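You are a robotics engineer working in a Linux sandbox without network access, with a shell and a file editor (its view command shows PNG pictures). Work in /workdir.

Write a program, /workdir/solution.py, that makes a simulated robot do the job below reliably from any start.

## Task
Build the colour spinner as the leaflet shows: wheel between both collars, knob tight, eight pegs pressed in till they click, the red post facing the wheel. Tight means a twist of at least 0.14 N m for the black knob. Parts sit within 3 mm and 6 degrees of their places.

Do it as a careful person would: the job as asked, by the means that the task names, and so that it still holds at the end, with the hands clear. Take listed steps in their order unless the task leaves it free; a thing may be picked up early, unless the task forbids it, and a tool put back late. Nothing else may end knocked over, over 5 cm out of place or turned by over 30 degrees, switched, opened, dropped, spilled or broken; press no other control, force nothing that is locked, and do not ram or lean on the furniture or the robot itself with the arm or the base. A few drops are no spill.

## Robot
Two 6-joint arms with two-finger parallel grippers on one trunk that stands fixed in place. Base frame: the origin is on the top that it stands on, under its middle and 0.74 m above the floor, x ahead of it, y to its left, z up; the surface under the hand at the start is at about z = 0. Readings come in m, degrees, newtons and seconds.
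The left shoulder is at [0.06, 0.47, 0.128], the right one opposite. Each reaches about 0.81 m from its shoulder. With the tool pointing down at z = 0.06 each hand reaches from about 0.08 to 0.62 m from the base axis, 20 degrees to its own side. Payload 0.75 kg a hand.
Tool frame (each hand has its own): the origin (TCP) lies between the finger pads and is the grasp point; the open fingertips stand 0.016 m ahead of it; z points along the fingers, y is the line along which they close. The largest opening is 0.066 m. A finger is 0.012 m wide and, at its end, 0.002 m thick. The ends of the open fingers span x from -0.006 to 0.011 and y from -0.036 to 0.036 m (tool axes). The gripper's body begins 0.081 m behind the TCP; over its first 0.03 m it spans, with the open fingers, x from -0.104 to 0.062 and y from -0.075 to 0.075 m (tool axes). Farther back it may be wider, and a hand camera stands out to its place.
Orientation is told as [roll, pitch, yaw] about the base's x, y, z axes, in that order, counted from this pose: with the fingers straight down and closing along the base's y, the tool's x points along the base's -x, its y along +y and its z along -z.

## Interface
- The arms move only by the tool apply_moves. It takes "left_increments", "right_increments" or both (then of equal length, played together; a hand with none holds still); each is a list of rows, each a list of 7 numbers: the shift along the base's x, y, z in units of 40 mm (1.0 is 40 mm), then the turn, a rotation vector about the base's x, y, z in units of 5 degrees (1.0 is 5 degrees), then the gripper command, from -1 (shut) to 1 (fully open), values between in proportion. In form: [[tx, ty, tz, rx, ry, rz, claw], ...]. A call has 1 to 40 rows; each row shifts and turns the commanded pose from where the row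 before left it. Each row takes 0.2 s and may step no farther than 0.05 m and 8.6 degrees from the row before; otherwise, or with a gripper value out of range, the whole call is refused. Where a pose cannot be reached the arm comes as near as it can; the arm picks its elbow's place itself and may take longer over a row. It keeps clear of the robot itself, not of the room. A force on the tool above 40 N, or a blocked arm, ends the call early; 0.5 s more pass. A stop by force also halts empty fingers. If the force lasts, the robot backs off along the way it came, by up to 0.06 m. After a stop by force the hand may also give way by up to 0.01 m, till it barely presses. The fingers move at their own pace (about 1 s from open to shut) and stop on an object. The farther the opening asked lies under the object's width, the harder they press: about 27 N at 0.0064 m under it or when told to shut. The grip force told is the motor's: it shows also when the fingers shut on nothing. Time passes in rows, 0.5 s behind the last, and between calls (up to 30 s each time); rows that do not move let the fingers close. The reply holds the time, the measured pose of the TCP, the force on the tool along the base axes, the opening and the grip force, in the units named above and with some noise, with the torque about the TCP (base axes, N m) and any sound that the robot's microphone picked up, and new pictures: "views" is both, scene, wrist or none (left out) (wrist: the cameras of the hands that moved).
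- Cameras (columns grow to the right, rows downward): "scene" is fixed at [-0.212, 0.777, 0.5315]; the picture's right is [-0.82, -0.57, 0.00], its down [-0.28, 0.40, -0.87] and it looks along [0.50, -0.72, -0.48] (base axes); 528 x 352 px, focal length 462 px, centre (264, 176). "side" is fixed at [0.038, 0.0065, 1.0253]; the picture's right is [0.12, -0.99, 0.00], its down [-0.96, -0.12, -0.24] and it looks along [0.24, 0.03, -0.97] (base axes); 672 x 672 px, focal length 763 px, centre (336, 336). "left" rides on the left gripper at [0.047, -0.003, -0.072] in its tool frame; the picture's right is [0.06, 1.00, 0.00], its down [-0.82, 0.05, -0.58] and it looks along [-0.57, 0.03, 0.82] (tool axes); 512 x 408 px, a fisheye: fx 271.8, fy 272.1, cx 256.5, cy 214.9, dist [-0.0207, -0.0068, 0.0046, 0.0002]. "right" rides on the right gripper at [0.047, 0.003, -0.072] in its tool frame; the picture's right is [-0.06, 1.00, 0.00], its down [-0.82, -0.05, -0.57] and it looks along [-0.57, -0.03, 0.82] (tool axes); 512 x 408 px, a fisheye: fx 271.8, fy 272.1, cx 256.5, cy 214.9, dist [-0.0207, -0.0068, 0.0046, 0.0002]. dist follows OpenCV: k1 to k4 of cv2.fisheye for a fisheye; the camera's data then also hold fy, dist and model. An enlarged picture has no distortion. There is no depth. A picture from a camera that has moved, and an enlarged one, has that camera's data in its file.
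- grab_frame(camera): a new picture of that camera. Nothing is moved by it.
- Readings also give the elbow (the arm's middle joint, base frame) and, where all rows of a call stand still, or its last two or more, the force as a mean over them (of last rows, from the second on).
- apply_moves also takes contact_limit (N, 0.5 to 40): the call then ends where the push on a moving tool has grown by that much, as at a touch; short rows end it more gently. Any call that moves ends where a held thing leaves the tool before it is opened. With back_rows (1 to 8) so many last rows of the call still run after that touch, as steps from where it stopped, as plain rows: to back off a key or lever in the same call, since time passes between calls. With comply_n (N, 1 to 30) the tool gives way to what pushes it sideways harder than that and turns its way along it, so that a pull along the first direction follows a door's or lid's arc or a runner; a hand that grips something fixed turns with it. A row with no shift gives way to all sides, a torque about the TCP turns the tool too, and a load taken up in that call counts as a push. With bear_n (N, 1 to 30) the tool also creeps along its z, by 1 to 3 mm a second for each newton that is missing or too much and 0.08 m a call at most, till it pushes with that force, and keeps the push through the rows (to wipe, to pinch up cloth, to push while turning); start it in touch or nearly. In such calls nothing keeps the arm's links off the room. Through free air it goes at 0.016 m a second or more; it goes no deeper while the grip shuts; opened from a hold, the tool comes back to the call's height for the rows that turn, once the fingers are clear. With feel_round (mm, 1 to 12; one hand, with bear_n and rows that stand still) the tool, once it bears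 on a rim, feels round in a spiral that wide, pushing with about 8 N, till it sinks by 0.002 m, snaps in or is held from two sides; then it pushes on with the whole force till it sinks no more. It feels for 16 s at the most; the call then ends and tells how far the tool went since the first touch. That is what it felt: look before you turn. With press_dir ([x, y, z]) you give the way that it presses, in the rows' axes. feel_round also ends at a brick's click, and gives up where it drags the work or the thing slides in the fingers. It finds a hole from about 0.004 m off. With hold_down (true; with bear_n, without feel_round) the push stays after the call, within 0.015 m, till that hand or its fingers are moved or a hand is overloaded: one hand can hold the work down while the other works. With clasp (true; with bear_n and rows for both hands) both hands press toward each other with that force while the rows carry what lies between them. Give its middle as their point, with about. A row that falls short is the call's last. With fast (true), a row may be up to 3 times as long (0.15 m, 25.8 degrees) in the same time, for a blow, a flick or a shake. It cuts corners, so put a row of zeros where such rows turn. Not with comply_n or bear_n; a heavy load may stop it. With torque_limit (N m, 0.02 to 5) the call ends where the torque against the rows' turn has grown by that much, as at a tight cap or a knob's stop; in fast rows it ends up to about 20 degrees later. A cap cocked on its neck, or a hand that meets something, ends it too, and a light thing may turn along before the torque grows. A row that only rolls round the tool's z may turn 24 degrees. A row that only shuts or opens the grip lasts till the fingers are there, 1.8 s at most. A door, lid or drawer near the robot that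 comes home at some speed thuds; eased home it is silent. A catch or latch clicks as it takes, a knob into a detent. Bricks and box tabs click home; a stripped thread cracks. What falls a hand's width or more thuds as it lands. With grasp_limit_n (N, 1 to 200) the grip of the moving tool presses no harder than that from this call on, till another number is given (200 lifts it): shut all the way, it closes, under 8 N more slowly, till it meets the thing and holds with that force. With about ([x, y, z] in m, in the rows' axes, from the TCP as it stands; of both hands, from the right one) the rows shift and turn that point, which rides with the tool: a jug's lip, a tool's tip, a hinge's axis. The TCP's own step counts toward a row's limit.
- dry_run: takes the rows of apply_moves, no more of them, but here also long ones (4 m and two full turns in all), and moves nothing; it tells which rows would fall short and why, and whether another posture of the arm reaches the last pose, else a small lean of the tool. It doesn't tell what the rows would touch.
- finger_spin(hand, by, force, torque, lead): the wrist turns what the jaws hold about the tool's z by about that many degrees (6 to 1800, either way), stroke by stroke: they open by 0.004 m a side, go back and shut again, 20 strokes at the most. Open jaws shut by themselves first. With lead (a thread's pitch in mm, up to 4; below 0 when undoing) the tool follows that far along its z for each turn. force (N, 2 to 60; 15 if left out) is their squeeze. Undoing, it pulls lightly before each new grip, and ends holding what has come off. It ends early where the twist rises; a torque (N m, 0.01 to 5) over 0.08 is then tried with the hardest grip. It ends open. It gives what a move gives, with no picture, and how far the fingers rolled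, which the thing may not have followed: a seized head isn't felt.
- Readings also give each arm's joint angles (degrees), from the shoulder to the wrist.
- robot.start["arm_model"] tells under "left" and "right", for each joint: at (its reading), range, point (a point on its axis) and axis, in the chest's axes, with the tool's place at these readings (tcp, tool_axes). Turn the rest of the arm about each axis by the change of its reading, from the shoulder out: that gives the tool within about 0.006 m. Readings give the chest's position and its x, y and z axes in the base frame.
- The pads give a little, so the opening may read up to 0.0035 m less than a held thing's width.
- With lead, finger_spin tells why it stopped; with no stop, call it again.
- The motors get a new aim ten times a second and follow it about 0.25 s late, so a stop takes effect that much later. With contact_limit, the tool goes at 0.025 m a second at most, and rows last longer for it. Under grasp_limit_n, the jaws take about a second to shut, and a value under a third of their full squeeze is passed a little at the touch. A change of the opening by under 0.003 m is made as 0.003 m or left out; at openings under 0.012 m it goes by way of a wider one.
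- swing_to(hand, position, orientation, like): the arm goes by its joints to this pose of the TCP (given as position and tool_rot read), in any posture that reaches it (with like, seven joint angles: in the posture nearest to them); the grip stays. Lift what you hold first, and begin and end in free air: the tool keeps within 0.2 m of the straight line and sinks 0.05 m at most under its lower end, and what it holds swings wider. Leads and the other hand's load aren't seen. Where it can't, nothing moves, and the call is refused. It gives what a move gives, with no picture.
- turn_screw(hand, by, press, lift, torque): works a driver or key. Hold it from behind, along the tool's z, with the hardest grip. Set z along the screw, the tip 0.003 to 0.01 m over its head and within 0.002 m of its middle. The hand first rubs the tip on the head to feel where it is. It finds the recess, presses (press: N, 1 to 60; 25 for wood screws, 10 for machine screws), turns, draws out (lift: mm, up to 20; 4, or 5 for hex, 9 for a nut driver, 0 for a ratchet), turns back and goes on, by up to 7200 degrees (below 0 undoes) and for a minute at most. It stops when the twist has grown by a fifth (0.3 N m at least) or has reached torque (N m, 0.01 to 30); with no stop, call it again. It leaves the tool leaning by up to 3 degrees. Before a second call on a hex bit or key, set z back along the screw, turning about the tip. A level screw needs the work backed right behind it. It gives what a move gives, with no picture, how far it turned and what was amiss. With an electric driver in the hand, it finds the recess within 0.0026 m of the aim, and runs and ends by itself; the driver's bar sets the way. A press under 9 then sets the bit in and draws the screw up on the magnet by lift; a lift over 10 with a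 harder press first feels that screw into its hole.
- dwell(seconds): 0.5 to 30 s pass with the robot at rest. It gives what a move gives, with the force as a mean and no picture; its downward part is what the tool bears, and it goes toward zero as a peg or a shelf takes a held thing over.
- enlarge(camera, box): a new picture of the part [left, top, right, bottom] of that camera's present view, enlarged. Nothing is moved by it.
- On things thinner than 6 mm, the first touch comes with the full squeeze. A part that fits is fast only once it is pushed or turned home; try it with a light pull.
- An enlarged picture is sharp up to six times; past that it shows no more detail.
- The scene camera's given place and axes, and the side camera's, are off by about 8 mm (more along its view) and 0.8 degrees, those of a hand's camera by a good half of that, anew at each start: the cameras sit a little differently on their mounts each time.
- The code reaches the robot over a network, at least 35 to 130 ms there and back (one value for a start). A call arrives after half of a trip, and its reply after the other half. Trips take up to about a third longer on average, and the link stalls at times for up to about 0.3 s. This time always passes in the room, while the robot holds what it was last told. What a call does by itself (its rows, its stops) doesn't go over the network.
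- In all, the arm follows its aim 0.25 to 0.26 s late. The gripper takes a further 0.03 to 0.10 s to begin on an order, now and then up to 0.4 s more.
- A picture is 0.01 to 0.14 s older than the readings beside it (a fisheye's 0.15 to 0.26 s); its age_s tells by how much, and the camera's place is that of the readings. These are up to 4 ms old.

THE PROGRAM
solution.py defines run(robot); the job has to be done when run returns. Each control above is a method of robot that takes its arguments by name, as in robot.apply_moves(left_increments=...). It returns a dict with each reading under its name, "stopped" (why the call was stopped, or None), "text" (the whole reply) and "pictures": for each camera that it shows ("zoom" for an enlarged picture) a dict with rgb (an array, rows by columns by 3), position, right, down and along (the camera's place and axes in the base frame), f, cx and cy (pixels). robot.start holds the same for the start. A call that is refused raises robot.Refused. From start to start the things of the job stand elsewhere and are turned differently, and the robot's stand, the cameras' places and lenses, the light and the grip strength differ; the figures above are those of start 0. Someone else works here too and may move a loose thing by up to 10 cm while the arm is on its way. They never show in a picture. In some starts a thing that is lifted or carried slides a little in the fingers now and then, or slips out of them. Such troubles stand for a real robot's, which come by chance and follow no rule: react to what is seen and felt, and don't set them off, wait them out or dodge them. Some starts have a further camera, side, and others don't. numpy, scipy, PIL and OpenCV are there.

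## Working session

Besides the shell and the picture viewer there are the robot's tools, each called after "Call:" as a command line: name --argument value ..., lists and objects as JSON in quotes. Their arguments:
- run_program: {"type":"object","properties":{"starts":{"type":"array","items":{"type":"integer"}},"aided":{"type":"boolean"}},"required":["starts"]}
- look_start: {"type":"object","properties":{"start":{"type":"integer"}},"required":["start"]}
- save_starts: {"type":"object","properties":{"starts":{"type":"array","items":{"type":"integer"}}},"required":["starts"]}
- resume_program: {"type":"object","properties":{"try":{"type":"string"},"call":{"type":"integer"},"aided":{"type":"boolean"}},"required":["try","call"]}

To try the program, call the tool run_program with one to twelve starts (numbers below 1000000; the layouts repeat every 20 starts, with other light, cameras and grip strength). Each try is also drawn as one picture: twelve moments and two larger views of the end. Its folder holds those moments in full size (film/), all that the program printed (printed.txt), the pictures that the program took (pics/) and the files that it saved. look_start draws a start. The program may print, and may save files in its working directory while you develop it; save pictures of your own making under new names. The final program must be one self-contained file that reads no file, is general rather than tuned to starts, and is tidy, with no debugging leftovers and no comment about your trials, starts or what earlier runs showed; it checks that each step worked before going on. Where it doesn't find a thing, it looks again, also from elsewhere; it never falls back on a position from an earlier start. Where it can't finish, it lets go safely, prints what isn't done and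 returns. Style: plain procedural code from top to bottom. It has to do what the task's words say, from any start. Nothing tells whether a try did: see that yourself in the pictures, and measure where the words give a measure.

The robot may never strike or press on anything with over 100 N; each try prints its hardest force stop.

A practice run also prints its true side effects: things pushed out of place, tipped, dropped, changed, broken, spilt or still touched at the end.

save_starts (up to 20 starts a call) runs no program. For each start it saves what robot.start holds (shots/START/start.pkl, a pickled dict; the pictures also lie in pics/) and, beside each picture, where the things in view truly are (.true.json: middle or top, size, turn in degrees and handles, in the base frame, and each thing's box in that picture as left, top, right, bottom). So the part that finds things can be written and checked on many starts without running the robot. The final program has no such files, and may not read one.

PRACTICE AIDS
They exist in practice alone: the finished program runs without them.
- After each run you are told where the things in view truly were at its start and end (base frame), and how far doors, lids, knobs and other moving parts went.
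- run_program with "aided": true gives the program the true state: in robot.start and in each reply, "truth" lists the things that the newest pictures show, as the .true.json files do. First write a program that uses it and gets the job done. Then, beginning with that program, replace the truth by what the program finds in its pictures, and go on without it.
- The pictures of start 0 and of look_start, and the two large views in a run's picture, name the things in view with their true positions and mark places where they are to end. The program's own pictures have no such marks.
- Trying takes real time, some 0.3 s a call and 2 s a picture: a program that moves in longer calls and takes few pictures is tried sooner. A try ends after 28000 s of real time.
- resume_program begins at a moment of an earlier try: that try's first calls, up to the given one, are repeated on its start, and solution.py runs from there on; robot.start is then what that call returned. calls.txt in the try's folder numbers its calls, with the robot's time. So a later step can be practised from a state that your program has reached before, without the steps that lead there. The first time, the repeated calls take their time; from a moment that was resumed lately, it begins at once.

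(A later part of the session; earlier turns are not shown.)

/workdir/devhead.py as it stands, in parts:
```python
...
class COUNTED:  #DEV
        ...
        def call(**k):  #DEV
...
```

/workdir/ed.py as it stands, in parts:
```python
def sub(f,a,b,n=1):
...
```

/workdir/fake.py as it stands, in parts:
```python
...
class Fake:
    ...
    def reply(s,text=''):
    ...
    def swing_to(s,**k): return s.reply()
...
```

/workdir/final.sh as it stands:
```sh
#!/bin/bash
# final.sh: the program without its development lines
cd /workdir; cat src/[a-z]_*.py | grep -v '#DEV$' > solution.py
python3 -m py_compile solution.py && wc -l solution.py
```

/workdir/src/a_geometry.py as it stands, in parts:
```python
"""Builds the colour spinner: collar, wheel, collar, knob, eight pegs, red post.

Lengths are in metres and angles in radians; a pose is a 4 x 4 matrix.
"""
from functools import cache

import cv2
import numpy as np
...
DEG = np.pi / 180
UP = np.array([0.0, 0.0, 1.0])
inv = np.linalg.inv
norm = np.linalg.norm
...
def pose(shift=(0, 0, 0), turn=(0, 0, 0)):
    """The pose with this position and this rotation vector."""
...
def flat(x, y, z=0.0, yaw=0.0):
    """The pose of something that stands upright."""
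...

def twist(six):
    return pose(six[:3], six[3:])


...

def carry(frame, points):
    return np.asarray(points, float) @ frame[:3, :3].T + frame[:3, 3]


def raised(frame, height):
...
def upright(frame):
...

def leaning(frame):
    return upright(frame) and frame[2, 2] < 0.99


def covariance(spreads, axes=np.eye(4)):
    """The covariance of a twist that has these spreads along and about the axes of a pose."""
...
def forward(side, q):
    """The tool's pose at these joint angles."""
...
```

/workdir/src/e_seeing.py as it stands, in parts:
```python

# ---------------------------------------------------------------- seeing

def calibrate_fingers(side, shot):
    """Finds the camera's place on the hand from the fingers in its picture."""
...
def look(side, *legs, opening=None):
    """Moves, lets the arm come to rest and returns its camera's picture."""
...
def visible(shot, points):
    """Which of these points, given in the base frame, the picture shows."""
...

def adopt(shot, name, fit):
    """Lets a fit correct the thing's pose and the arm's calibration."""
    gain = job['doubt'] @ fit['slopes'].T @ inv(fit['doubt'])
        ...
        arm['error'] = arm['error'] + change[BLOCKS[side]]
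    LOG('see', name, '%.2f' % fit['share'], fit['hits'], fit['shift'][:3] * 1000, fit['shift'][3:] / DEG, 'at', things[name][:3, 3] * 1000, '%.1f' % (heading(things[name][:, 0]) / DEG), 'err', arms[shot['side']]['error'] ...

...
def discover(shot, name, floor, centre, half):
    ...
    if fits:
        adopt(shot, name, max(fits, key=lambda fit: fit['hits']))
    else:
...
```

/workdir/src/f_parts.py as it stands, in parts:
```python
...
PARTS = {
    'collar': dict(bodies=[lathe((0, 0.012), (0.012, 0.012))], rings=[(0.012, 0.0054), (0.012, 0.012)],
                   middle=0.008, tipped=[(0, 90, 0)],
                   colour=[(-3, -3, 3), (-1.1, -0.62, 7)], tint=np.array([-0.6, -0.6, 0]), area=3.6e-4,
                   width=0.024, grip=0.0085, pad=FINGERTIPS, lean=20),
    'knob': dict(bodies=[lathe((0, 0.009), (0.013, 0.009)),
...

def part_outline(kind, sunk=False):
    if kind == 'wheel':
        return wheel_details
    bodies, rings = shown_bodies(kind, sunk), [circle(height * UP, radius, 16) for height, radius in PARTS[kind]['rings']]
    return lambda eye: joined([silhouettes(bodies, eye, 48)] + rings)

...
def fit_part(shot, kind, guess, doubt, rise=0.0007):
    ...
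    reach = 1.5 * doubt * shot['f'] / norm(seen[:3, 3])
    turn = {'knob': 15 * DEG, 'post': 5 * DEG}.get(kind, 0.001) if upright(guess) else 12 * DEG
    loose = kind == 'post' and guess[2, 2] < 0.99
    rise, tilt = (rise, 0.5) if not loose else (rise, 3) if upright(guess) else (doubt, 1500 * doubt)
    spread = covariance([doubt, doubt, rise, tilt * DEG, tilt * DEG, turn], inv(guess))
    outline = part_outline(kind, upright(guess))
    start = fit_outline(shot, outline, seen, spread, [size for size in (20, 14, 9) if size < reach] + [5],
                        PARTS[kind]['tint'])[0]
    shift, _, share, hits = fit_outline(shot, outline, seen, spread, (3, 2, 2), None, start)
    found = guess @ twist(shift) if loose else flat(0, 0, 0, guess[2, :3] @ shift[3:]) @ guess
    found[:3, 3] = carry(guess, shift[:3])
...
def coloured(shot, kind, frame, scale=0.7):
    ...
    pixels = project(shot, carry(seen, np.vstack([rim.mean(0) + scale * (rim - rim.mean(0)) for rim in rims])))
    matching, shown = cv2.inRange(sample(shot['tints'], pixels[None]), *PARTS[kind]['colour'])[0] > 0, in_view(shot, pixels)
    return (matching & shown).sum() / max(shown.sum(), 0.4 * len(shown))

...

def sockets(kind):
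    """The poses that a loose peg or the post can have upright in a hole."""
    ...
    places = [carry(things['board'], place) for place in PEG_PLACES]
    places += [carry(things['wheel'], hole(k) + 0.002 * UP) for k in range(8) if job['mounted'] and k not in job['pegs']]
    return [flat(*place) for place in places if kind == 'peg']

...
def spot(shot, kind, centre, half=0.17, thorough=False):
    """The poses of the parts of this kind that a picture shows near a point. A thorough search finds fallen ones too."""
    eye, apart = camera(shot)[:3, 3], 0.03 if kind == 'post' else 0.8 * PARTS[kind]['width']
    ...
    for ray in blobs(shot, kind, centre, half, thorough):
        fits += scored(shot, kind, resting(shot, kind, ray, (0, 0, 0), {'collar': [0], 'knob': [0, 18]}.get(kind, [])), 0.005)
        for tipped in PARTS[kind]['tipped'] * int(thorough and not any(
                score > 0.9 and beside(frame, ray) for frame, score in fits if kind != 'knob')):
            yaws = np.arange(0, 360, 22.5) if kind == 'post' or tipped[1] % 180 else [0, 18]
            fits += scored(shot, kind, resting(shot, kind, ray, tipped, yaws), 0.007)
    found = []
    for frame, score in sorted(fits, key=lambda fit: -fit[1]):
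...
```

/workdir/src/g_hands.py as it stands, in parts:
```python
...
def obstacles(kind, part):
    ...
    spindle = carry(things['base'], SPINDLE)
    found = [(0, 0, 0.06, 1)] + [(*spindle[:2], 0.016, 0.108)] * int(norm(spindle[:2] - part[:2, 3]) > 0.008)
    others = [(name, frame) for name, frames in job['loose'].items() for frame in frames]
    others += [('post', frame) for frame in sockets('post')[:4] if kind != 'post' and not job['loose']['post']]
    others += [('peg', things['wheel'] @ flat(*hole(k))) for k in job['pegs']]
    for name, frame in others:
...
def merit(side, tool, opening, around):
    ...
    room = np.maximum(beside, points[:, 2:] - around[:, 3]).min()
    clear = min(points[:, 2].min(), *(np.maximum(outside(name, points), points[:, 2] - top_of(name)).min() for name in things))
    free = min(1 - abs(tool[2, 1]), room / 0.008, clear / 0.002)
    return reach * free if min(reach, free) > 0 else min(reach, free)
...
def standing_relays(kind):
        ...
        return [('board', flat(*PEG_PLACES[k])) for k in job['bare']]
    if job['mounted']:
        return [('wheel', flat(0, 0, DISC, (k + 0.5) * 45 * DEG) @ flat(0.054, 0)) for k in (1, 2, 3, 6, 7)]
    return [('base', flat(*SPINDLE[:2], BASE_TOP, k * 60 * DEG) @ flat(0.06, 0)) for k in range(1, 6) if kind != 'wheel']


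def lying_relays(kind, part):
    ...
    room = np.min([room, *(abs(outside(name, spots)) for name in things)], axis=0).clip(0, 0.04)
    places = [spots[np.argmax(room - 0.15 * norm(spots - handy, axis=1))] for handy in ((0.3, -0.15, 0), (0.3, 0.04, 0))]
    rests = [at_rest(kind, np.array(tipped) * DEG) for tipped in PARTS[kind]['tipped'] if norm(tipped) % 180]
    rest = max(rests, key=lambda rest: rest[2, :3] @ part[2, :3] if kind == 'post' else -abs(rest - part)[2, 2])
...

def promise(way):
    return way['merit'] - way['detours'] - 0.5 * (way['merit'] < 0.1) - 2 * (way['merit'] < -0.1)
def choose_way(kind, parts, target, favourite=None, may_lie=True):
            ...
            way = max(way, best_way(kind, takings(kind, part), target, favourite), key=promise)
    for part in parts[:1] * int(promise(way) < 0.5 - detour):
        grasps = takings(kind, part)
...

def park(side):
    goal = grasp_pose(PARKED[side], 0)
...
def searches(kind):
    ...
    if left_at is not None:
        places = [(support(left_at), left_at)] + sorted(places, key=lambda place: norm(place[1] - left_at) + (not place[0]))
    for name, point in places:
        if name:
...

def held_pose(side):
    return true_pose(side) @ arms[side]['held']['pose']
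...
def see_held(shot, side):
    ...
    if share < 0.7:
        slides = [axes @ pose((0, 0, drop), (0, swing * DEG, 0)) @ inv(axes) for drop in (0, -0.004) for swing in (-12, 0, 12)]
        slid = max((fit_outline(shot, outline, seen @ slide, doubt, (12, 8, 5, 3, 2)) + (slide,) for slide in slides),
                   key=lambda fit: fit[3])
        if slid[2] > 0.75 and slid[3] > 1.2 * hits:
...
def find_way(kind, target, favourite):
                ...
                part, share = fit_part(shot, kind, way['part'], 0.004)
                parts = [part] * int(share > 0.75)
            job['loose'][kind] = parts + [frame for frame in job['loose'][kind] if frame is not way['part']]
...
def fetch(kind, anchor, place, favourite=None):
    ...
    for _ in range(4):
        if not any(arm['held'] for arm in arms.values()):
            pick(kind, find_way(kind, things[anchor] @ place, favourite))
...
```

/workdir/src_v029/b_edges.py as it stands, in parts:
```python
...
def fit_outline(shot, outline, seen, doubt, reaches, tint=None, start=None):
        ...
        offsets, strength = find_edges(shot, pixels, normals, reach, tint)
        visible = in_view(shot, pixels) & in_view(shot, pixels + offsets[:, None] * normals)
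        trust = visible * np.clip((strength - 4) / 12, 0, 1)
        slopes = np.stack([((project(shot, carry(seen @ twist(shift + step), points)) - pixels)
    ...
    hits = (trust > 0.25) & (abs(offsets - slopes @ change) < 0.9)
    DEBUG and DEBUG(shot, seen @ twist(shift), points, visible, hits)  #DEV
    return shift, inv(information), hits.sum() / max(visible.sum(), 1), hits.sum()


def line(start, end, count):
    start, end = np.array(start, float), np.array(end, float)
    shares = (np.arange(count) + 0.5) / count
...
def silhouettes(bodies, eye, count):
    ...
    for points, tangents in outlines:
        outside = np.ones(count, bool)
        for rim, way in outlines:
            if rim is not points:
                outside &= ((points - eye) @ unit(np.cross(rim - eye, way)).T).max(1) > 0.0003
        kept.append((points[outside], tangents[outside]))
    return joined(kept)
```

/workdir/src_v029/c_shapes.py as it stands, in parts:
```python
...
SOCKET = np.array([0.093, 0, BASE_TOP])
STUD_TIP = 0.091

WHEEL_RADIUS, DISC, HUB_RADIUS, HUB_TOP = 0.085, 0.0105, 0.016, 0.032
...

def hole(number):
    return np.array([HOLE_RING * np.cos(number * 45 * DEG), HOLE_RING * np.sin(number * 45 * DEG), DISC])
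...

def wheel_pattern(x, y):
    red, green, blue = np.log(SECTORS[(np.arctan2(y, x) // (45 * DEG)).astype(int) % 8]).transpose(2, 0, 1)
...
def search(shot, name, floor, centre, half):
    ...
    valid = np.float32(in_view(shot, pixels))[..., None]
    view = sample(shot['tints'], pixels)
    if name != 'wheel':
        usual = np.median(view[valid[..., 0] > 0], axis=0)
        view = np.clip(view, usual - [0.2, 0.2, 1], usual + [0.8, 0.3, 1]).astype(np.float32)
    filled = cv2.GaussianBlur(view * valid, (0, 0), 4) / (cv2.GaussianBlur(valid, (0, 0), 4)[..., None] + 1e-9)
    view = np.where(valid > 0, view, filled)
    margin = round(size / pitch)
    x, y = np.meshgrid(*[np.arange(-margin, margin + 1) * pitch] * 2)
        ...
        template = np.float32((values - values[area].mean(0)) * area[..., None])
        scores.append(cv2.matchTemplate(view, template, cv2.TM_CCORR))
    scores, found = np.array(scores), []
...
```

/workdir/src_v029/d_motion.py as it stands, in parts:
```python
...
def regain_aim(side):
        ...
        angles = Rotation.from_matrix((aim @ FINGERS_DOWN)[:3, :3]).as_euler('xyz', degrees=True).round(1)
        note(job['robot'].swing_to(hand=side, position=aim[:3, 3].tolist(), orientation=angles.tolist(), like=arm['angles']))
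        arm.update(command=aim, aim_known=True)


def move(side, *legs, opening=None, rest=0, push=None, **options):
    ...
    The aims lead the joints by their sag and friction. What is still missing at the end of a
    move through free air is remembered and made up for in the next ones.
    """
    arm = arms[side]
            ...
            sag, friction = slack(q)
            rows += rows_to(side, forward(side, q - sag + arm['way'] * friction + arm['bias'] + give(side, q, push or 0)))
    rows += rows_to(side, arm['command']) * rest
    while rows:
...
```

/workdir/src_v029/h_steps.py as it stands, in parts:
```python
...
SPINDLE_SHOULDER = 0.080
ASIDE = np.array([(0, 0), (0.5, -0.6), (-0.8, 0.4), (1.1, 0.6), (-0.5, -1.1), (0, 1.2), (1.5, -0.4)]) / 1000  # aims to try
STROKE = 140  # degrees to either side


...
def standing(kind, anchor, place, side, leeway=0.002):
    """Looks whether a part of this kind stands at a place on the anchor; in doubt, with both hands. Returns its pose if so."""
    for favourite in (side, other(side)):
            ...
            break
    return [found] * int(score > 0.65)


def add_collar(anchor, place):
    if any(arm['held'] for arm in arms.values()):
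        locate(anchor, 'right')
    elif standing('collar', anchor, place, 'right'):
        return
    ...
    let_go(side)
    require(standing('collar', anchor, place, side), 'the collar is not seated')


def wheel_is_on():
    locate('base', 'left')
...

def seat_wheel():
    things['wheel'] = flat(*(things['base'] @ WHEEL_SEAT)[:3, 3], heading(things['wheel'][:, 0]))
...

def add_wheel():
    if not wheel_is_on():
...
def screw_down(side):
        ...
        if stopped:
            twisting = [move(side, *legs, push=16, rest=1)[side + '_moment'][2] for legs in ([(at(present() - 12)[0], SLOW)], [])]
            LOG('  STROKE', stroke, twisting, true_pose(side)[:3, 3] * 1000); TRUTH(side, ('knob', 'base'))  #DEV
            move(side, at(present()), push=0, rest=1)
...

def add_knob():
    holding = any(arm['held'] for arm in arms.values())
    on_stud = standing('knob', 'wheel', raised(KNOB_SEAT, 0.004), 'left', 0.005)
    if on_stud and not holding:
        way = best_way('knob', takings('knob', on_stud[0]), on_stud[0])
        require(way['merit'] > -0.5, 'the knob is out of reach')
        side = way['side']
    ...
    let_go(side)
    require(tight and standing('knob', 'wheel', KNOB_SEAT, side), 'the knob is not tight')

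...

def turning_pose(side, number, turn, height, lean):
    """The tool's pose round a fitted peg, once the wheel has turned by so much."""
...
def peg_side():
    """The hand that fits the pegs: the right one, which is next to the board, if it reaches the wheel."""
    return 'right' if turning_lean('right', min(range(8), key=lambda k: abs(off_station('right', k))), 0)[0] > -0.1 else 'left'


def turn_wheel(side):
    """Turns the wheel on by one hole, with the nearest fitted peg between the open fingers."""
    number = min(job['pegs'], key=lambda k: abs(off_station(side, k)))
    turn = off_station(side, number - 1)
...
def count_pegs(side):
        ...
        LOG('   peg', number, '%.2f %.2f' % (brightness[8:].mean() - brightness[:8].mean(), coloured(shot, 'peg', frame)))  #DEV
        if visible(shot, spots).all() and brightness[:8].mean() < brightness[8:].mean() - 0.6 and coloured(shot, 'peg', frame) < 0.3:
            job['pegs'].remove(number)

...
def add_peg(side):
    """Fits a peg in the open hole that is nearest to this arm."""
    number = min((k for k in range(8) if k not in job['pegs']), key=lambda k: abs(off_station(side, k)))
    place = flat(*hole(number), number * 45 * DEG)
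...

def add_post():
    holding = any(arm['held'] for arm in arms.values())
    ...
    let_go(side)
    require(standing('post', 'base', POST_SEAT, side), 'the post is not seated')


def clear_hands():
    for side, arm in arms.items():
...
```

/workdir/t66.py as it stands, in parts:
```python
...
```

```bash
cd /workdir && cat > e16.py <<'E'
from ed import *
A,B,C,D,E,F,G,H='a_geometry.py b_edges.py c_shapes.py d_motion.py e_seeing.py f_parts.py g_hands.py h_steps.py'.split()
sub(A,'''"""Builds the colour spinner: collar, wheel, collar, knob, eight pegs, red post.

Lengths are''','''"""Builds the colour spinner: collar, wheel, collar, knob, eight pegs, red post.

The hand cameras find everything by fitting the things' outlines to the edges in their pictures.
Each fit also corrects the arms' calibration. A part is looked at before it is taken, in the
fingers and over its place, and again once it is fitted. A step that goes wrong is begun anew.

Lengths are''')
def doc(f,head,text): sub(f,head+'\n',head+'\n    """'+text+'"""\n')
doc(A,'def twist(six):','The pose that a shift and a rotation vector, in one row, stand for.')
doc(A,'def carry(frame, points):',"Points that are given in a frame, as seen from outside it.")
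sub(B,'''        visible = in_view(shot, pixels) & in_view(shot, pixels + offsets[:, None] * normals)
        trust = visible * np''','''        shown = in_view(shot, pixels) & in_view(shot, pixels + offsets[:, None] * normals)
        trust = shown * np''')
sub(B,'points, visible, hits)  #DEV','points, shown, hits)  #DEV')
sub(B,'max(visible.sum(), 1)','max(shown.sum(), 1)')
sub(B,'outside = np.ones(count, bool)','bare = np.ones(count, bool)')
sub(B,'outside &= (','bare &= (')
sub(B,'(points[outside], tangents[outside])','(points[bare], tangents[bare])')
sub(B,'def line(start, end, count):\n','# An outline is a pair of arrays: points, and the directions in which it runs through them.\n\ndef line(start, end, count):\n')
sub(C,'STUD_TIP = 0.091\n','')
sub(C,'''    view = sample(shot['tints'], pixels)
    if name != 'wheel':
        usual = np.median(view[valid[..., 0] > 0], axis=0)
        view = np.clip(view, usual - [0.2, 0.2, 1], usual + [0.8, 0.3, 1]).astype(np.float32)
    filled = cv2.GaussianBlur(view * valid, (0, 0), 4) / (cv2.GaussianBlur(valid, (0, 0), 4)[..., None] + 1e-9)
    view = np.where(valid > 0, view, filled)
''','''    tints = sample(shot['tints'], pixels)
    if name != 'wheel':
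        usual = np.median(tints[valid[..., 0] > 0], axis=0)
        tints = np.clip(tints, usual - [0.2, 0.2, 1], usual + [0.8, 0.3, 1]).astype(np.float32)
    filled = cv2.GaussianBlur(tints * valid, (0, 0), 4) / (cv2.GaussianBlur(valid, (0, 0), 4)[..., None] + 1e-9)
    tints = np.where(valid > 0, tints, filled)
''')
sub(C,'cv2.matchTemplate(view,','cv2.matchTemplate(tints,')
doc(C,'def wheel_pattern(x, y):','What the coloured sectors look like from above.')
doc(C,'def hole(number):',"The middle of one of the wheel's eight holes.")
sub(C,"BIG = {\n","\n# pattern: for the first search; face: the height of its top; tint: how it stands out;\n# outline, details: its edges as seen from an eye, for the coarse and the fine fit; extent: points on its rim.\nBIG = {\n")
sub(D,"""        note(job['robot'].swing_to(hand=side, position=aim[:3, 3].tolist(), orientation=angles.tolist(), like=arm['angles']))
""","""        note(job['robot'].swing_to(hand=side, position=aim[:3, 3].tolist(), orientation=angles.tolist(),
                                   like=arm['angles']))
""")
sub(D,"""            rows += rows_to(side, forward(side, q - sag + arm['way'] * friction + arm['bias'] + give(side, q, push or 0)))
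""","""            aims = q - sag + arm['way'] * friction + arm['bias'] + give(side, q, push or 0)
            rows += rows_to(side, forward(side, aims))
""")
sub(D,"""    move through free air is remembered and made up for in the next ones.
""","""    move through free air is remembered and made up for in the next ones. A move that may touch
    something is given `push`: how hard it is to press down, in newtons.
""")
sub(E,'def adopt(shot, name, fit):','def adopt(name, fit):')
sub(E,"arms[shot['side']]['error'][:6] / DEG)  #DEV","*[arm['error'][:6] / DEG for arm in arms.values()])  #DEV")
sub(E,'adopt(shot, name, fit)\n','adopt(name, fit)\n')
sub(E,'adopt(shot, name, max(','adopt(name, max(')
sub(F,"""    bodies, rings = shown_bodies(kind, sunk), [circle(height * UP, radius, 16) for height, radius in PARTS[kind]['rings']]
""","""    bodies = shown_bodies(kind, sunk)
    rings = [circle(height * UP, radius, 16) for height, radius in PARTS[kind]['rings']]
""")
doc(F,'def part_outline(kind, sunk=False):',"The function that gives a part's outline as seen from an eye.")
sub(F,"""    matching, shown = cv2.inRange(sample(shot['tints'], pixels[None]), *PARTS[kind]['colour'])[0] > 0, in_view(shot, pixels)
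""","""    matching = cv2.inRange(sample(shot['tints'], pixels[None]), *PARTS[kind]['colour'])[0] > 0
    shown = in_view(shot, pixels)
""")
sub(F,"""    places += [carry(things['wheel'], hole(k) + 0.002 * UP) for k in range(8) if job['mounted'] and k not in job['pegs']]
""","""    if job['mounted']:
        places += [carry(things['wheel'], hole(k) + 0.002 * UP) for k in open_holes()]
""")
sub(F,'def sockets(kind):','''def open_holes():
    return [k for k in range(8) if k not in job['pegs']]


def sockets(kind):''')
sub(F,'''    """The poses of the parts of this kind that a picture shows near a point. A thorough search finds fallen ones too."""''','''    """The poses of the parts of a kind that a picture shows near a point; if thorough, of fallen ones too."""''')
sub(F,"""        fits += scored(shot, kind, resting(shot, kind, ray, (0, 0, 0), {'collar': [0], 'knob': [0, 18]}.get(kind, [])), 0.005)
        for tipped in PARTS[kind]['tipped'] * int(thorough and not any(
                score > 0.9 and beside(frame, ray) for frame, score in fits if kind != 'knob')):
            yaws = np.arange(0, 360, 22.5) if kind == 'post' or tipped[1] % 180 else [0, 18]
            fits += scored(shot, kind, resting(shot, kind, ray, tipped, yaws), 0.007)
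""","""        yaws = {'collar': [0], 'knob': [0, 18]}.get(kind, [])
        fits += scored(shot, kind, resting(shot, kind, ray, (0, 0, 0), yaws), 0.005)
        settled = kind != 'knob' and any(score > 0.9 and beside(frame, ray) for frame, score in fits)
        if thorough and not settled:
            for tipped in PARTS[kind]['tipped']:
                yaws = np.arange(0, 360, 22.5) if kind == 'post' or tipped[1] % 180 else [0, 18]
                fits += scored(shot, kind, resting(shot, kind, ray, tipped, yaws), 0.007)
""")
sub(F,"""    turn = {'knob': 15 * DEG, 'post': 5 * DEG}.get(kind, 0.001) if upright(guess) else 12 * DEG
    loose = kind == 'post' and guess[2, 2] < 0.99
    rise, tilt = (rise, 0.5) if not loose else (rise, 3) if upright(guess) else (doubt, 1500 * doubt)
    spread = covariance([doubt, doubt, rise, tilt * DEG, tilt * DEG, turn], inv(guess))
""","""    turn = {'knob': 15 * DEG, 'post': 5 * DEG}.get(kind, 0.001) if upright(guess) else 12 * DEG
    askew, tilt = kind == 'post' and guess[2, 2] < 0.99, 0.5 * DEG
    if askew:
        rise, tilt = (rise, 3 * DEG) if upright(guess) else (doubt, 1500 * DEG * doubt)
    spread = covariance([doubt, doubt, rise, tilt, tilt, turn], inv(guess))
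""")
sub(F,'found = guess @ twist(shift) if loose else','found = guess @ twist(shift) if askew else')
sub(G,"""    clear = min(points[:, 2].min(), *(np.maximum(outside(name, points), points[:, 2] - top_of(name)).min() for name in things))
""","""    clear = np.min([points[:, 2]] + [np.maximum(outside(name, points), points[:, 2] - top_of(name)) for name in things])
""")
sub(G,"""    return [('base', flat(*SPINDLE[:2], BASE_TOP, k * 60 * DEG) @ flat(0.06, 0)) for k in range(1, 6) if kind != 'wheel']
""","""    if kind == 'wheel':
        return []
    return [('base', flat(*SPINDLE[:2], BASE_TOP, k * 60 * DEG) @ flat(0.06, 0)) for k in range(1, 6)]
""")
sub(G,"""    places = [spots[np.argmax(room - 0.15 * norm(spots - handy, axis=1))] for handy in ((0.3, -0.15, 0), (0.3, 0.04, 0))]
""","""    places = [spots[np.argmax(room - 0.15 * norm(spots - (0.3, y, 0), axis=1))] for y in (-0.15, 0.04)]
""")
doc(G,'def promise(way):',"A way's merit, less what its relays cost and more if it is a close call.")
between(G,"    for part in parts[:1] * int(promise(way)","\n\n# ------","""    if not parts or promise(way) >= 0.5 - detour:
        return way
    part, grasps = parts[0], takings(kind, parts[0])
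    relays = standing_relays(kind) + (lying_relays(kind, part) if may_lie and not upright(part) else [])
    for anchor, place in relays:
        if way['merit'] > (0.7 if upright(place) else 0.3):
            break
        between = things[anchor] @ place
        first = best_way(kind, grasps, between, relay=(anchor, place))
        if first['merit'] > max(-0.1, promise(way) + detour + 0.05):
            if upright(place):
                onward = best_way(kind, takings(kind, between), target)
            else:
                onward = first if upside_down(part) else choose_way(kind, [between], target, may_lie=False)
            first.update(merit=min(first['merit'], onward['merit']), detours=onward['detours'] + detour)
            way = max(way, first, key=promise)
    return way
""")
sub(A,'def leaning(frame):','def upside_down(frame):\n    return frame[2, 2] < -0.9\n\n\ndef leaning(frame):')
sub(G,"""        places = [(support(left_at), left_at)] + sorted(places, key=lambda place: norm(place[1] - left_at) + (not place[0]))
""","""        places.sort(key=lambda place: (place[0] is None, norm(place[1] - left_at)))
        places.insert(0, (support(left_at), left_at))
""")
sub(G,"""        slides = [axes @ pose((0, 0, drop), (0, swing * DEG, 0)) @ inv(axes) for drop in (0, -0.004) for swing in (-12, 0, 12)]
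""","""        slides = [axes @ pose((0, 0, drop), (0, swing * DEG, 0)) @ inv(axes)
                  for drop in (0, -0.004) for swing in (-12, 0, 12)]
""")
sub(G,"""    found = [(0, 0, 0.06, 1)] + [(*spindle[:2], 0.016, 0.108)] * int(norm(spindle[:2] - part[:2, 3]) > 0.008)
""","""    found = [(0, 0, 0.06, 1)]
    if norm(spindle[:2] - part[:2, 3]) > 0.008:
        found.append((*spindle[:2], 0.016, 0.108))
""")
sub(G,"parts = [part] * int(share > 0.75)","parts = [part] if share > 0.75 else []")
doc(G,'def park(side):','Takes a hand out of the way, to its own side.')
sub(H,"""ASIDE = np.array([(0, 0), (0.5, -0.6), (-0.8, 0.4), (1.1, 0.6), (-0.5, -1.1), (0, 1.2), (1.5, -0.4)]) / 1000  # aims to try
STROKE = 140  # degrees to either side
""","""STROKE = 140  # how far the hand turns the knob, in degrees to either side

# Where a part does not go in, it is aimed again, a little aside by one of these.
ASIDE = np.array([(0, 0), (0.5, -0.6), (-0.8, 0.4), (1.1, 0.6), (-0.5, -1.1), (0, 1.2), (1.5, -0.4)]) / 1000
""")
sub(H,'''    """Looks whether a part of this kind stands at a place on the anchor; in doubt, with both hands. Returns its pose if so."""''','''    """The pose of a part that is seen to stand at a place on the anchor, or None. In doubt both hands look."""''')
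sub(H,"    return [found] * int(score > 0.65)\n","    return found if score > 0.65 else None\n\n\ndef seated(kind, anchor, place, side):\n    return standing(kind, anchor, place, side) is not None\n")
sub(H,"elif standing('collar'","elif seated('collar'")
sub(H,"require(standing('collar'","require(seated('collar'")
sub(H,"require(tight and standing('knob'","require(tight and seated('knob'")
sub(H,"require(standing('post'","require(seated('post'")
sub(H,"""    holding = any(arm['held'] for arm in arms.values())
    if standing('post', 'base', POST_SEAT, 'right') and not holding:""","""    if seated('post', 'base', POST_SEAT, 'right') and not holding():""")
sub(H,"""    holding = any(arm['held'] for arm in arms.values())
    on_stud = standing('knob', 'wheel', raised(KNOB_SEAT, 0.004), 'left', 0.005)
    if on_stud and not holding:
        way = best_way('knob', takings('knob', on_stud[0]), on_stud[0])
""","""    on_stud = standing('knob', 'wheel', raised(KNOB_SEAT, 0.004), 'left', 0.005)
    if on_stud is not None and not holding():
        way = best_way('knob', takings('knob', on_stud), on_stud)
""")
import re
for f in (G,H):
    s=open('src/'+f).read(); s=s.replace("any(arm['held'] for arm in arms.values())","holding()"); open('src/'+f,'w').write(s)
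sub(G,'def held_pose(side):','def holding():\n    return any(arm[\'held\'] for arm in arms.values())\n\n\ndef held_pose(side):')
sub(H,"""            twisting = [move(side, *legs, push=16, rest=1)[side + '_moment'][2] for legs in ([(at(present() - 12)[0], SLOW)], [])]
""","""            replies = move(side, (at(present() - 12)[0], SLOW), push=16, rest=1), move(side, push=16, rest=1)
            twisting = [reply[side + '_moment'][2] for reply in replies]
""")
sub(H,"""    return 'right' if turning_lean('right', min(range(8), key=lambda k: abs(off_station('right', k))), 0)[0] > -0.1 else 'left'
""","""    return 'right' if turning_lean('right', nearest_hole('right', range(8)), 0)[0] > -0.1 else 'left'
""")
sub(H,'def turning_pose(','''def nearest_hole(side, numbers):
    return min(numbers, key=lambda number: abs(off_station(side, number)))


def turning_pose(''')
sub(H,"number = min(job['pegs'], key=lambda k: abs(off_station(side, k)))","number = nearest_hole(side, job['pegs'])")
sub(H,"number = min((k for k in range(8) if k not in job['pegs']), key=lambda k: abs(off_station(side, k)))","number = nearest_hole(side, open_holes())")
sub(H,"""        if holding() or any(
                abs(off_station(side, k)) < 25 * DEG for k in range(8) if k not in job['pegs']):""","""        if holding() or abs(off_station(side, nearest_hole(side, open_holes()))) < 25 * DEG:""")
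sub(H,"""        if visible(shot, spots).all() and brightness[:8].mean() < brightness[8:].mean() - 0.6 and coloured(shot, 'peg', frame) < 0.3:
""","""        dark = visible(shot, spots).all() and brightness[:8].mean() < brightness[8:].mean() - 0.6
        if dark and coloured(shot, 'peg', frame) < 0.3:
""")
doc(H,'def add_collar(anchor, place):','Threads a collar on the spindle, onto the base or the wheel.')
doc(H,'def wheel_is_on():','Looks whether the wheel lies on the lower collar.')
doc(H,'def seat_wheel():','Takes it that the wheel is at its seat, to be measured there anew.')
doc(H,'def add_wheel():',"Threads the wheel on. It hides the spindle from the hand that holds it, so the other one watches.")
doc(H,'def add_knob():','Sets the knob on the stud, unless it is there already, and screws it tight.')
doc(H,'def add_post():','Presses the post into its socket, with the pointer toward the wheel.')
doc(H,'def clear_hands():','Sets down whatever is still held, and takes both hands away.')
E
python3 e16.py && ./final.sh && python3 lint.py | cut -c1-900; ./build.sh "" && timeout 500 python3 t28.py 1 2>&1 | tail -5 | cut -c1-200
```

```text
1875 solution.py
unused local base_outline {'eye'}
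unused local wheel_outline {'eye'}
no docstring: ['untwist', 'raised', 'upright', 'upside_down', 'leaning', 'heading', 'wrap', 'unit', 'wrist_offset', 'tool_reading', 'sample', 'line', 'circle', 'rectangle', 'joined', 'block', 'finger_outline', 'board_outline', 'board_details', 'base_outline', 'base_details', 'wheel_outline', 'wheel_details', 'require', 'begin', 'middle', 'top_of', 'open_holes', 'other', 'azimuth', 'holding', 'held_pose', 'seated', 'nearest_hole', 'run']
                    ~~~~~~~~~^^^^^^^^^^^^
  File "/tmp/S.py", line 1019, in obstacles
    if norm(spindle[:2] - part[:2, 3]) > 0.008:
                          ~~~~^^^^^^^
TypeError: list indices must be integers or slices, not tuple
```

```bash
cd /workdir && cat t28.py; cat fake.py | head -60
```

```text
from fake import *
import time
for st in map(int,sys.argv[1:]):
    W=setup(23,st,1); t=time.time(); print('=====',st,S.things['base'][:2,3],heading(S.things['base'][:,0])/DEG)
    for step in S.STEPS[1:]:
        step[1](*step[2:]); S.job.update(done=S.job['done']+1,left_at=None); print('--',step[0],'%.0f s'%(S.job['robot'].rows*.2),S.job['robot'].n,'cpu %.1f'%(time.time()-t))
    S.clear_hands()
# kinematic stand-in for the robot, to catch plain programming errors
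from dev import *
class Fake:
    class Refused(Exception): pass
    def __init__(s): s.n=0; s.start={}; s.rows=0
    def reply(s,text=''):
        r=dict(text=text,stopped=None,clock=s.rows*.2)
        for side,a in S.arms.items():
            q=joints(side,a['command']); sag,fr=slack(q); q=q+sag-a['way']*fr-a['bias']; T=forward(side,q)
            r.update({side+'_position':T[:3,3],side+'_tool_rot':Rotation.from_matrix((T@FINGERS_DOWN)[:3,:3]).as_euler('xyz',degrees=True),side+'_grip_width':max(a['asked'],s.width),side+'_grip_force':0,side+'_joint angles':q/DEG,side+'_contact_force':[0,0,0],side+'_moment':[0,0,0.5]})
        return r
    def apply_moves(s,**k):
        rows=np.array(k.get('left_increments') or k.get('right_increments')); assert len(rows)<=40 and norm(rows[:,:3],axis=1).max()<=1.25 and norm(rows[:,3:6],axis=1).max()<=1.72; s.rows+=len(rows)+2.5; s.n+=1
        r=s.reply(s.text)
        if 'torque_limit' in k: r['stopped']='torque'
        return r
    def swing_to(s,**k): return s.reply()
    width=0.0115; text='heard: snap'
def setup(run,st,done,quiet=True):
    sh=replay(run,st,1); lens={key: sh[key] for key in ('f', 'fy', 'cx', 'cy', 'dist', 'free')}
    for f in sorted(glob.glob(rundir(run,st)+'/state*.pkl')):
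        j,a,t,n=pickle.load(open(f,'rb'))
        if j['done']==done: break
    S.job.update(j,robot=Fake(),bare=set(),left_at=None,upset=False,snapped=False,loose={k:[] for k in ('collar','knob','peg','post')}); S.arms.update(a); S.things.update(t)
    for a in S.arms.values(): a['lens']=lens
    S.SOUND=lambda r:''; S.TRUTH=lambda *a:0; S.CHECK=print
    S.LOG=lambda *a: None if quiet and a[0].startswith(('  move','  PRESS','  LAND','   hover','   pick')) else print(*a)
    S.look=lambda side,*legs,opening=None: (S.move(side,*legs,opening=opening,rest=3),{'side':side})[1]
    S.follow=lambda *a:True; S.see_held=lambda *a:None; S.refit=lambda shot,kind,part,d:part; S.count_sectors=lambda *a:0; S.unhidden=lambda s,n:s
    S.visible=lambda s,p:np.ones(1,bool); S.grips=lambda *a:True; S.count_pegs=lambda side:S.locate('wheel',side)
    B=S.things['board']
    W={'peg':[B@flat(*p) for p in PEG_PLACES],'collar':[B@flat(x,0.05,BOARD_TOP) for x in (-0.03,0.024)],'knob':[B@flat(0.082,0.05,BOARD_TOP)],'post':[B@flat(*POST_PLACE,90*DEG)]}
    for k in W: W[k]=[flat(*f[:3,3],heading(f[:,0])) for f in W[k]]
    S.spot=lambda shot,kind,c,half=0.17,thorough=False: [f for f in W[kind] if abs(S.middle(kind,f)-c)[:2].max()<half]
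    if not hasattr(S,'pick0'): S.pick0,S.let0=S.pick,S.let_go
    def pick(kind,way):
        if kind in W: W[kind][:]=[f for f in W[kind] if f is not way['part']]
        S.pick0(kind,way)
    def let_go(side,*a):
        h=S.arms[side]['held']
        if h and h['way'].get('relay'): f=S.held_pose(side); W[h['kind']].append(flat(*f[:3,3],heading(f[:,0])) if upright(f) else f)
        S.let0(side,*a)
    S.pick,S.let_go=pick,let_go
    flip=[0]
    def standing(kind,anchor,place,fav=None,leeway=0):
        S.locate(anchor,fav,place); flip[0]^=1; return [] if flip[0] else [1]
    S.standing=standing
    return W
```

```bash
cd /workdir && sed -i 's/return \[\] if flip\[0\] else \[1\]/return None if flip[0] else np.eye(4)/' fake.py && timeout 500 python3 t28.py 1 2>&1 | tail -5 | cut -c1-200; python3 t66.py | cut -c1-120 | head -3; timeout 200 python3 t52.py 1 7 9 | grep -v "relay at" | cut -c1-200; ./final.sh
```

```text
PICK post left lean 30 spin 0 yaw 1 merit 0.74  [0. 0. 1.]
   putting 0.74
  POST 8 [ 3.51  7.39 -9.91] [0 0 0]
  POST 14 [  6.22  12.98 -17.08] [0 0 0]
-- the red post 576 s 227 cpu 5.0
35 [(array([350.05, -33.82,  49.87]), array([0.2 , 0.3 , 0.93]), '-3 0.86 col 0.90')] 0.15
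36 [(array([347.62, -34.66,  51.5 ]), array([0.15, 0.27, 0.95]), '-2 0.72 col 0.79')] 0.15
44 [(array([349.93, -34.2 ,  50.27]), array([0.18, 0.28, 0.94]), '-2 0.83 col 0.98')] 0.14
1 127 34 collar [332. -95.  21.] [0. 0. 1.] loose {'collar': 1, 'knob': 1, 'peg': 8, 'post': 1} take right 20 0.99 | r 35/0.8 det 0.0  0.3s
7 127 178 peg [236.  87.  63.] [0. 0. 1.] loose {'collar': 0, 'knob': 0, 'peg': 1, 'post': 0} take left 0.0 0.99 | r 20/1.0 det 0.0  0.5s
9 132 189 post [ 395. -110.    5.] [ 0.15 -0.99  0.  ] loose {'collar': 0, 'knob': 0, 'peg': 0, 'post': 1} take right -90 0.92 | r -85/0.4 det 0.2 R board lying 0.5s
1875 solution.py
```

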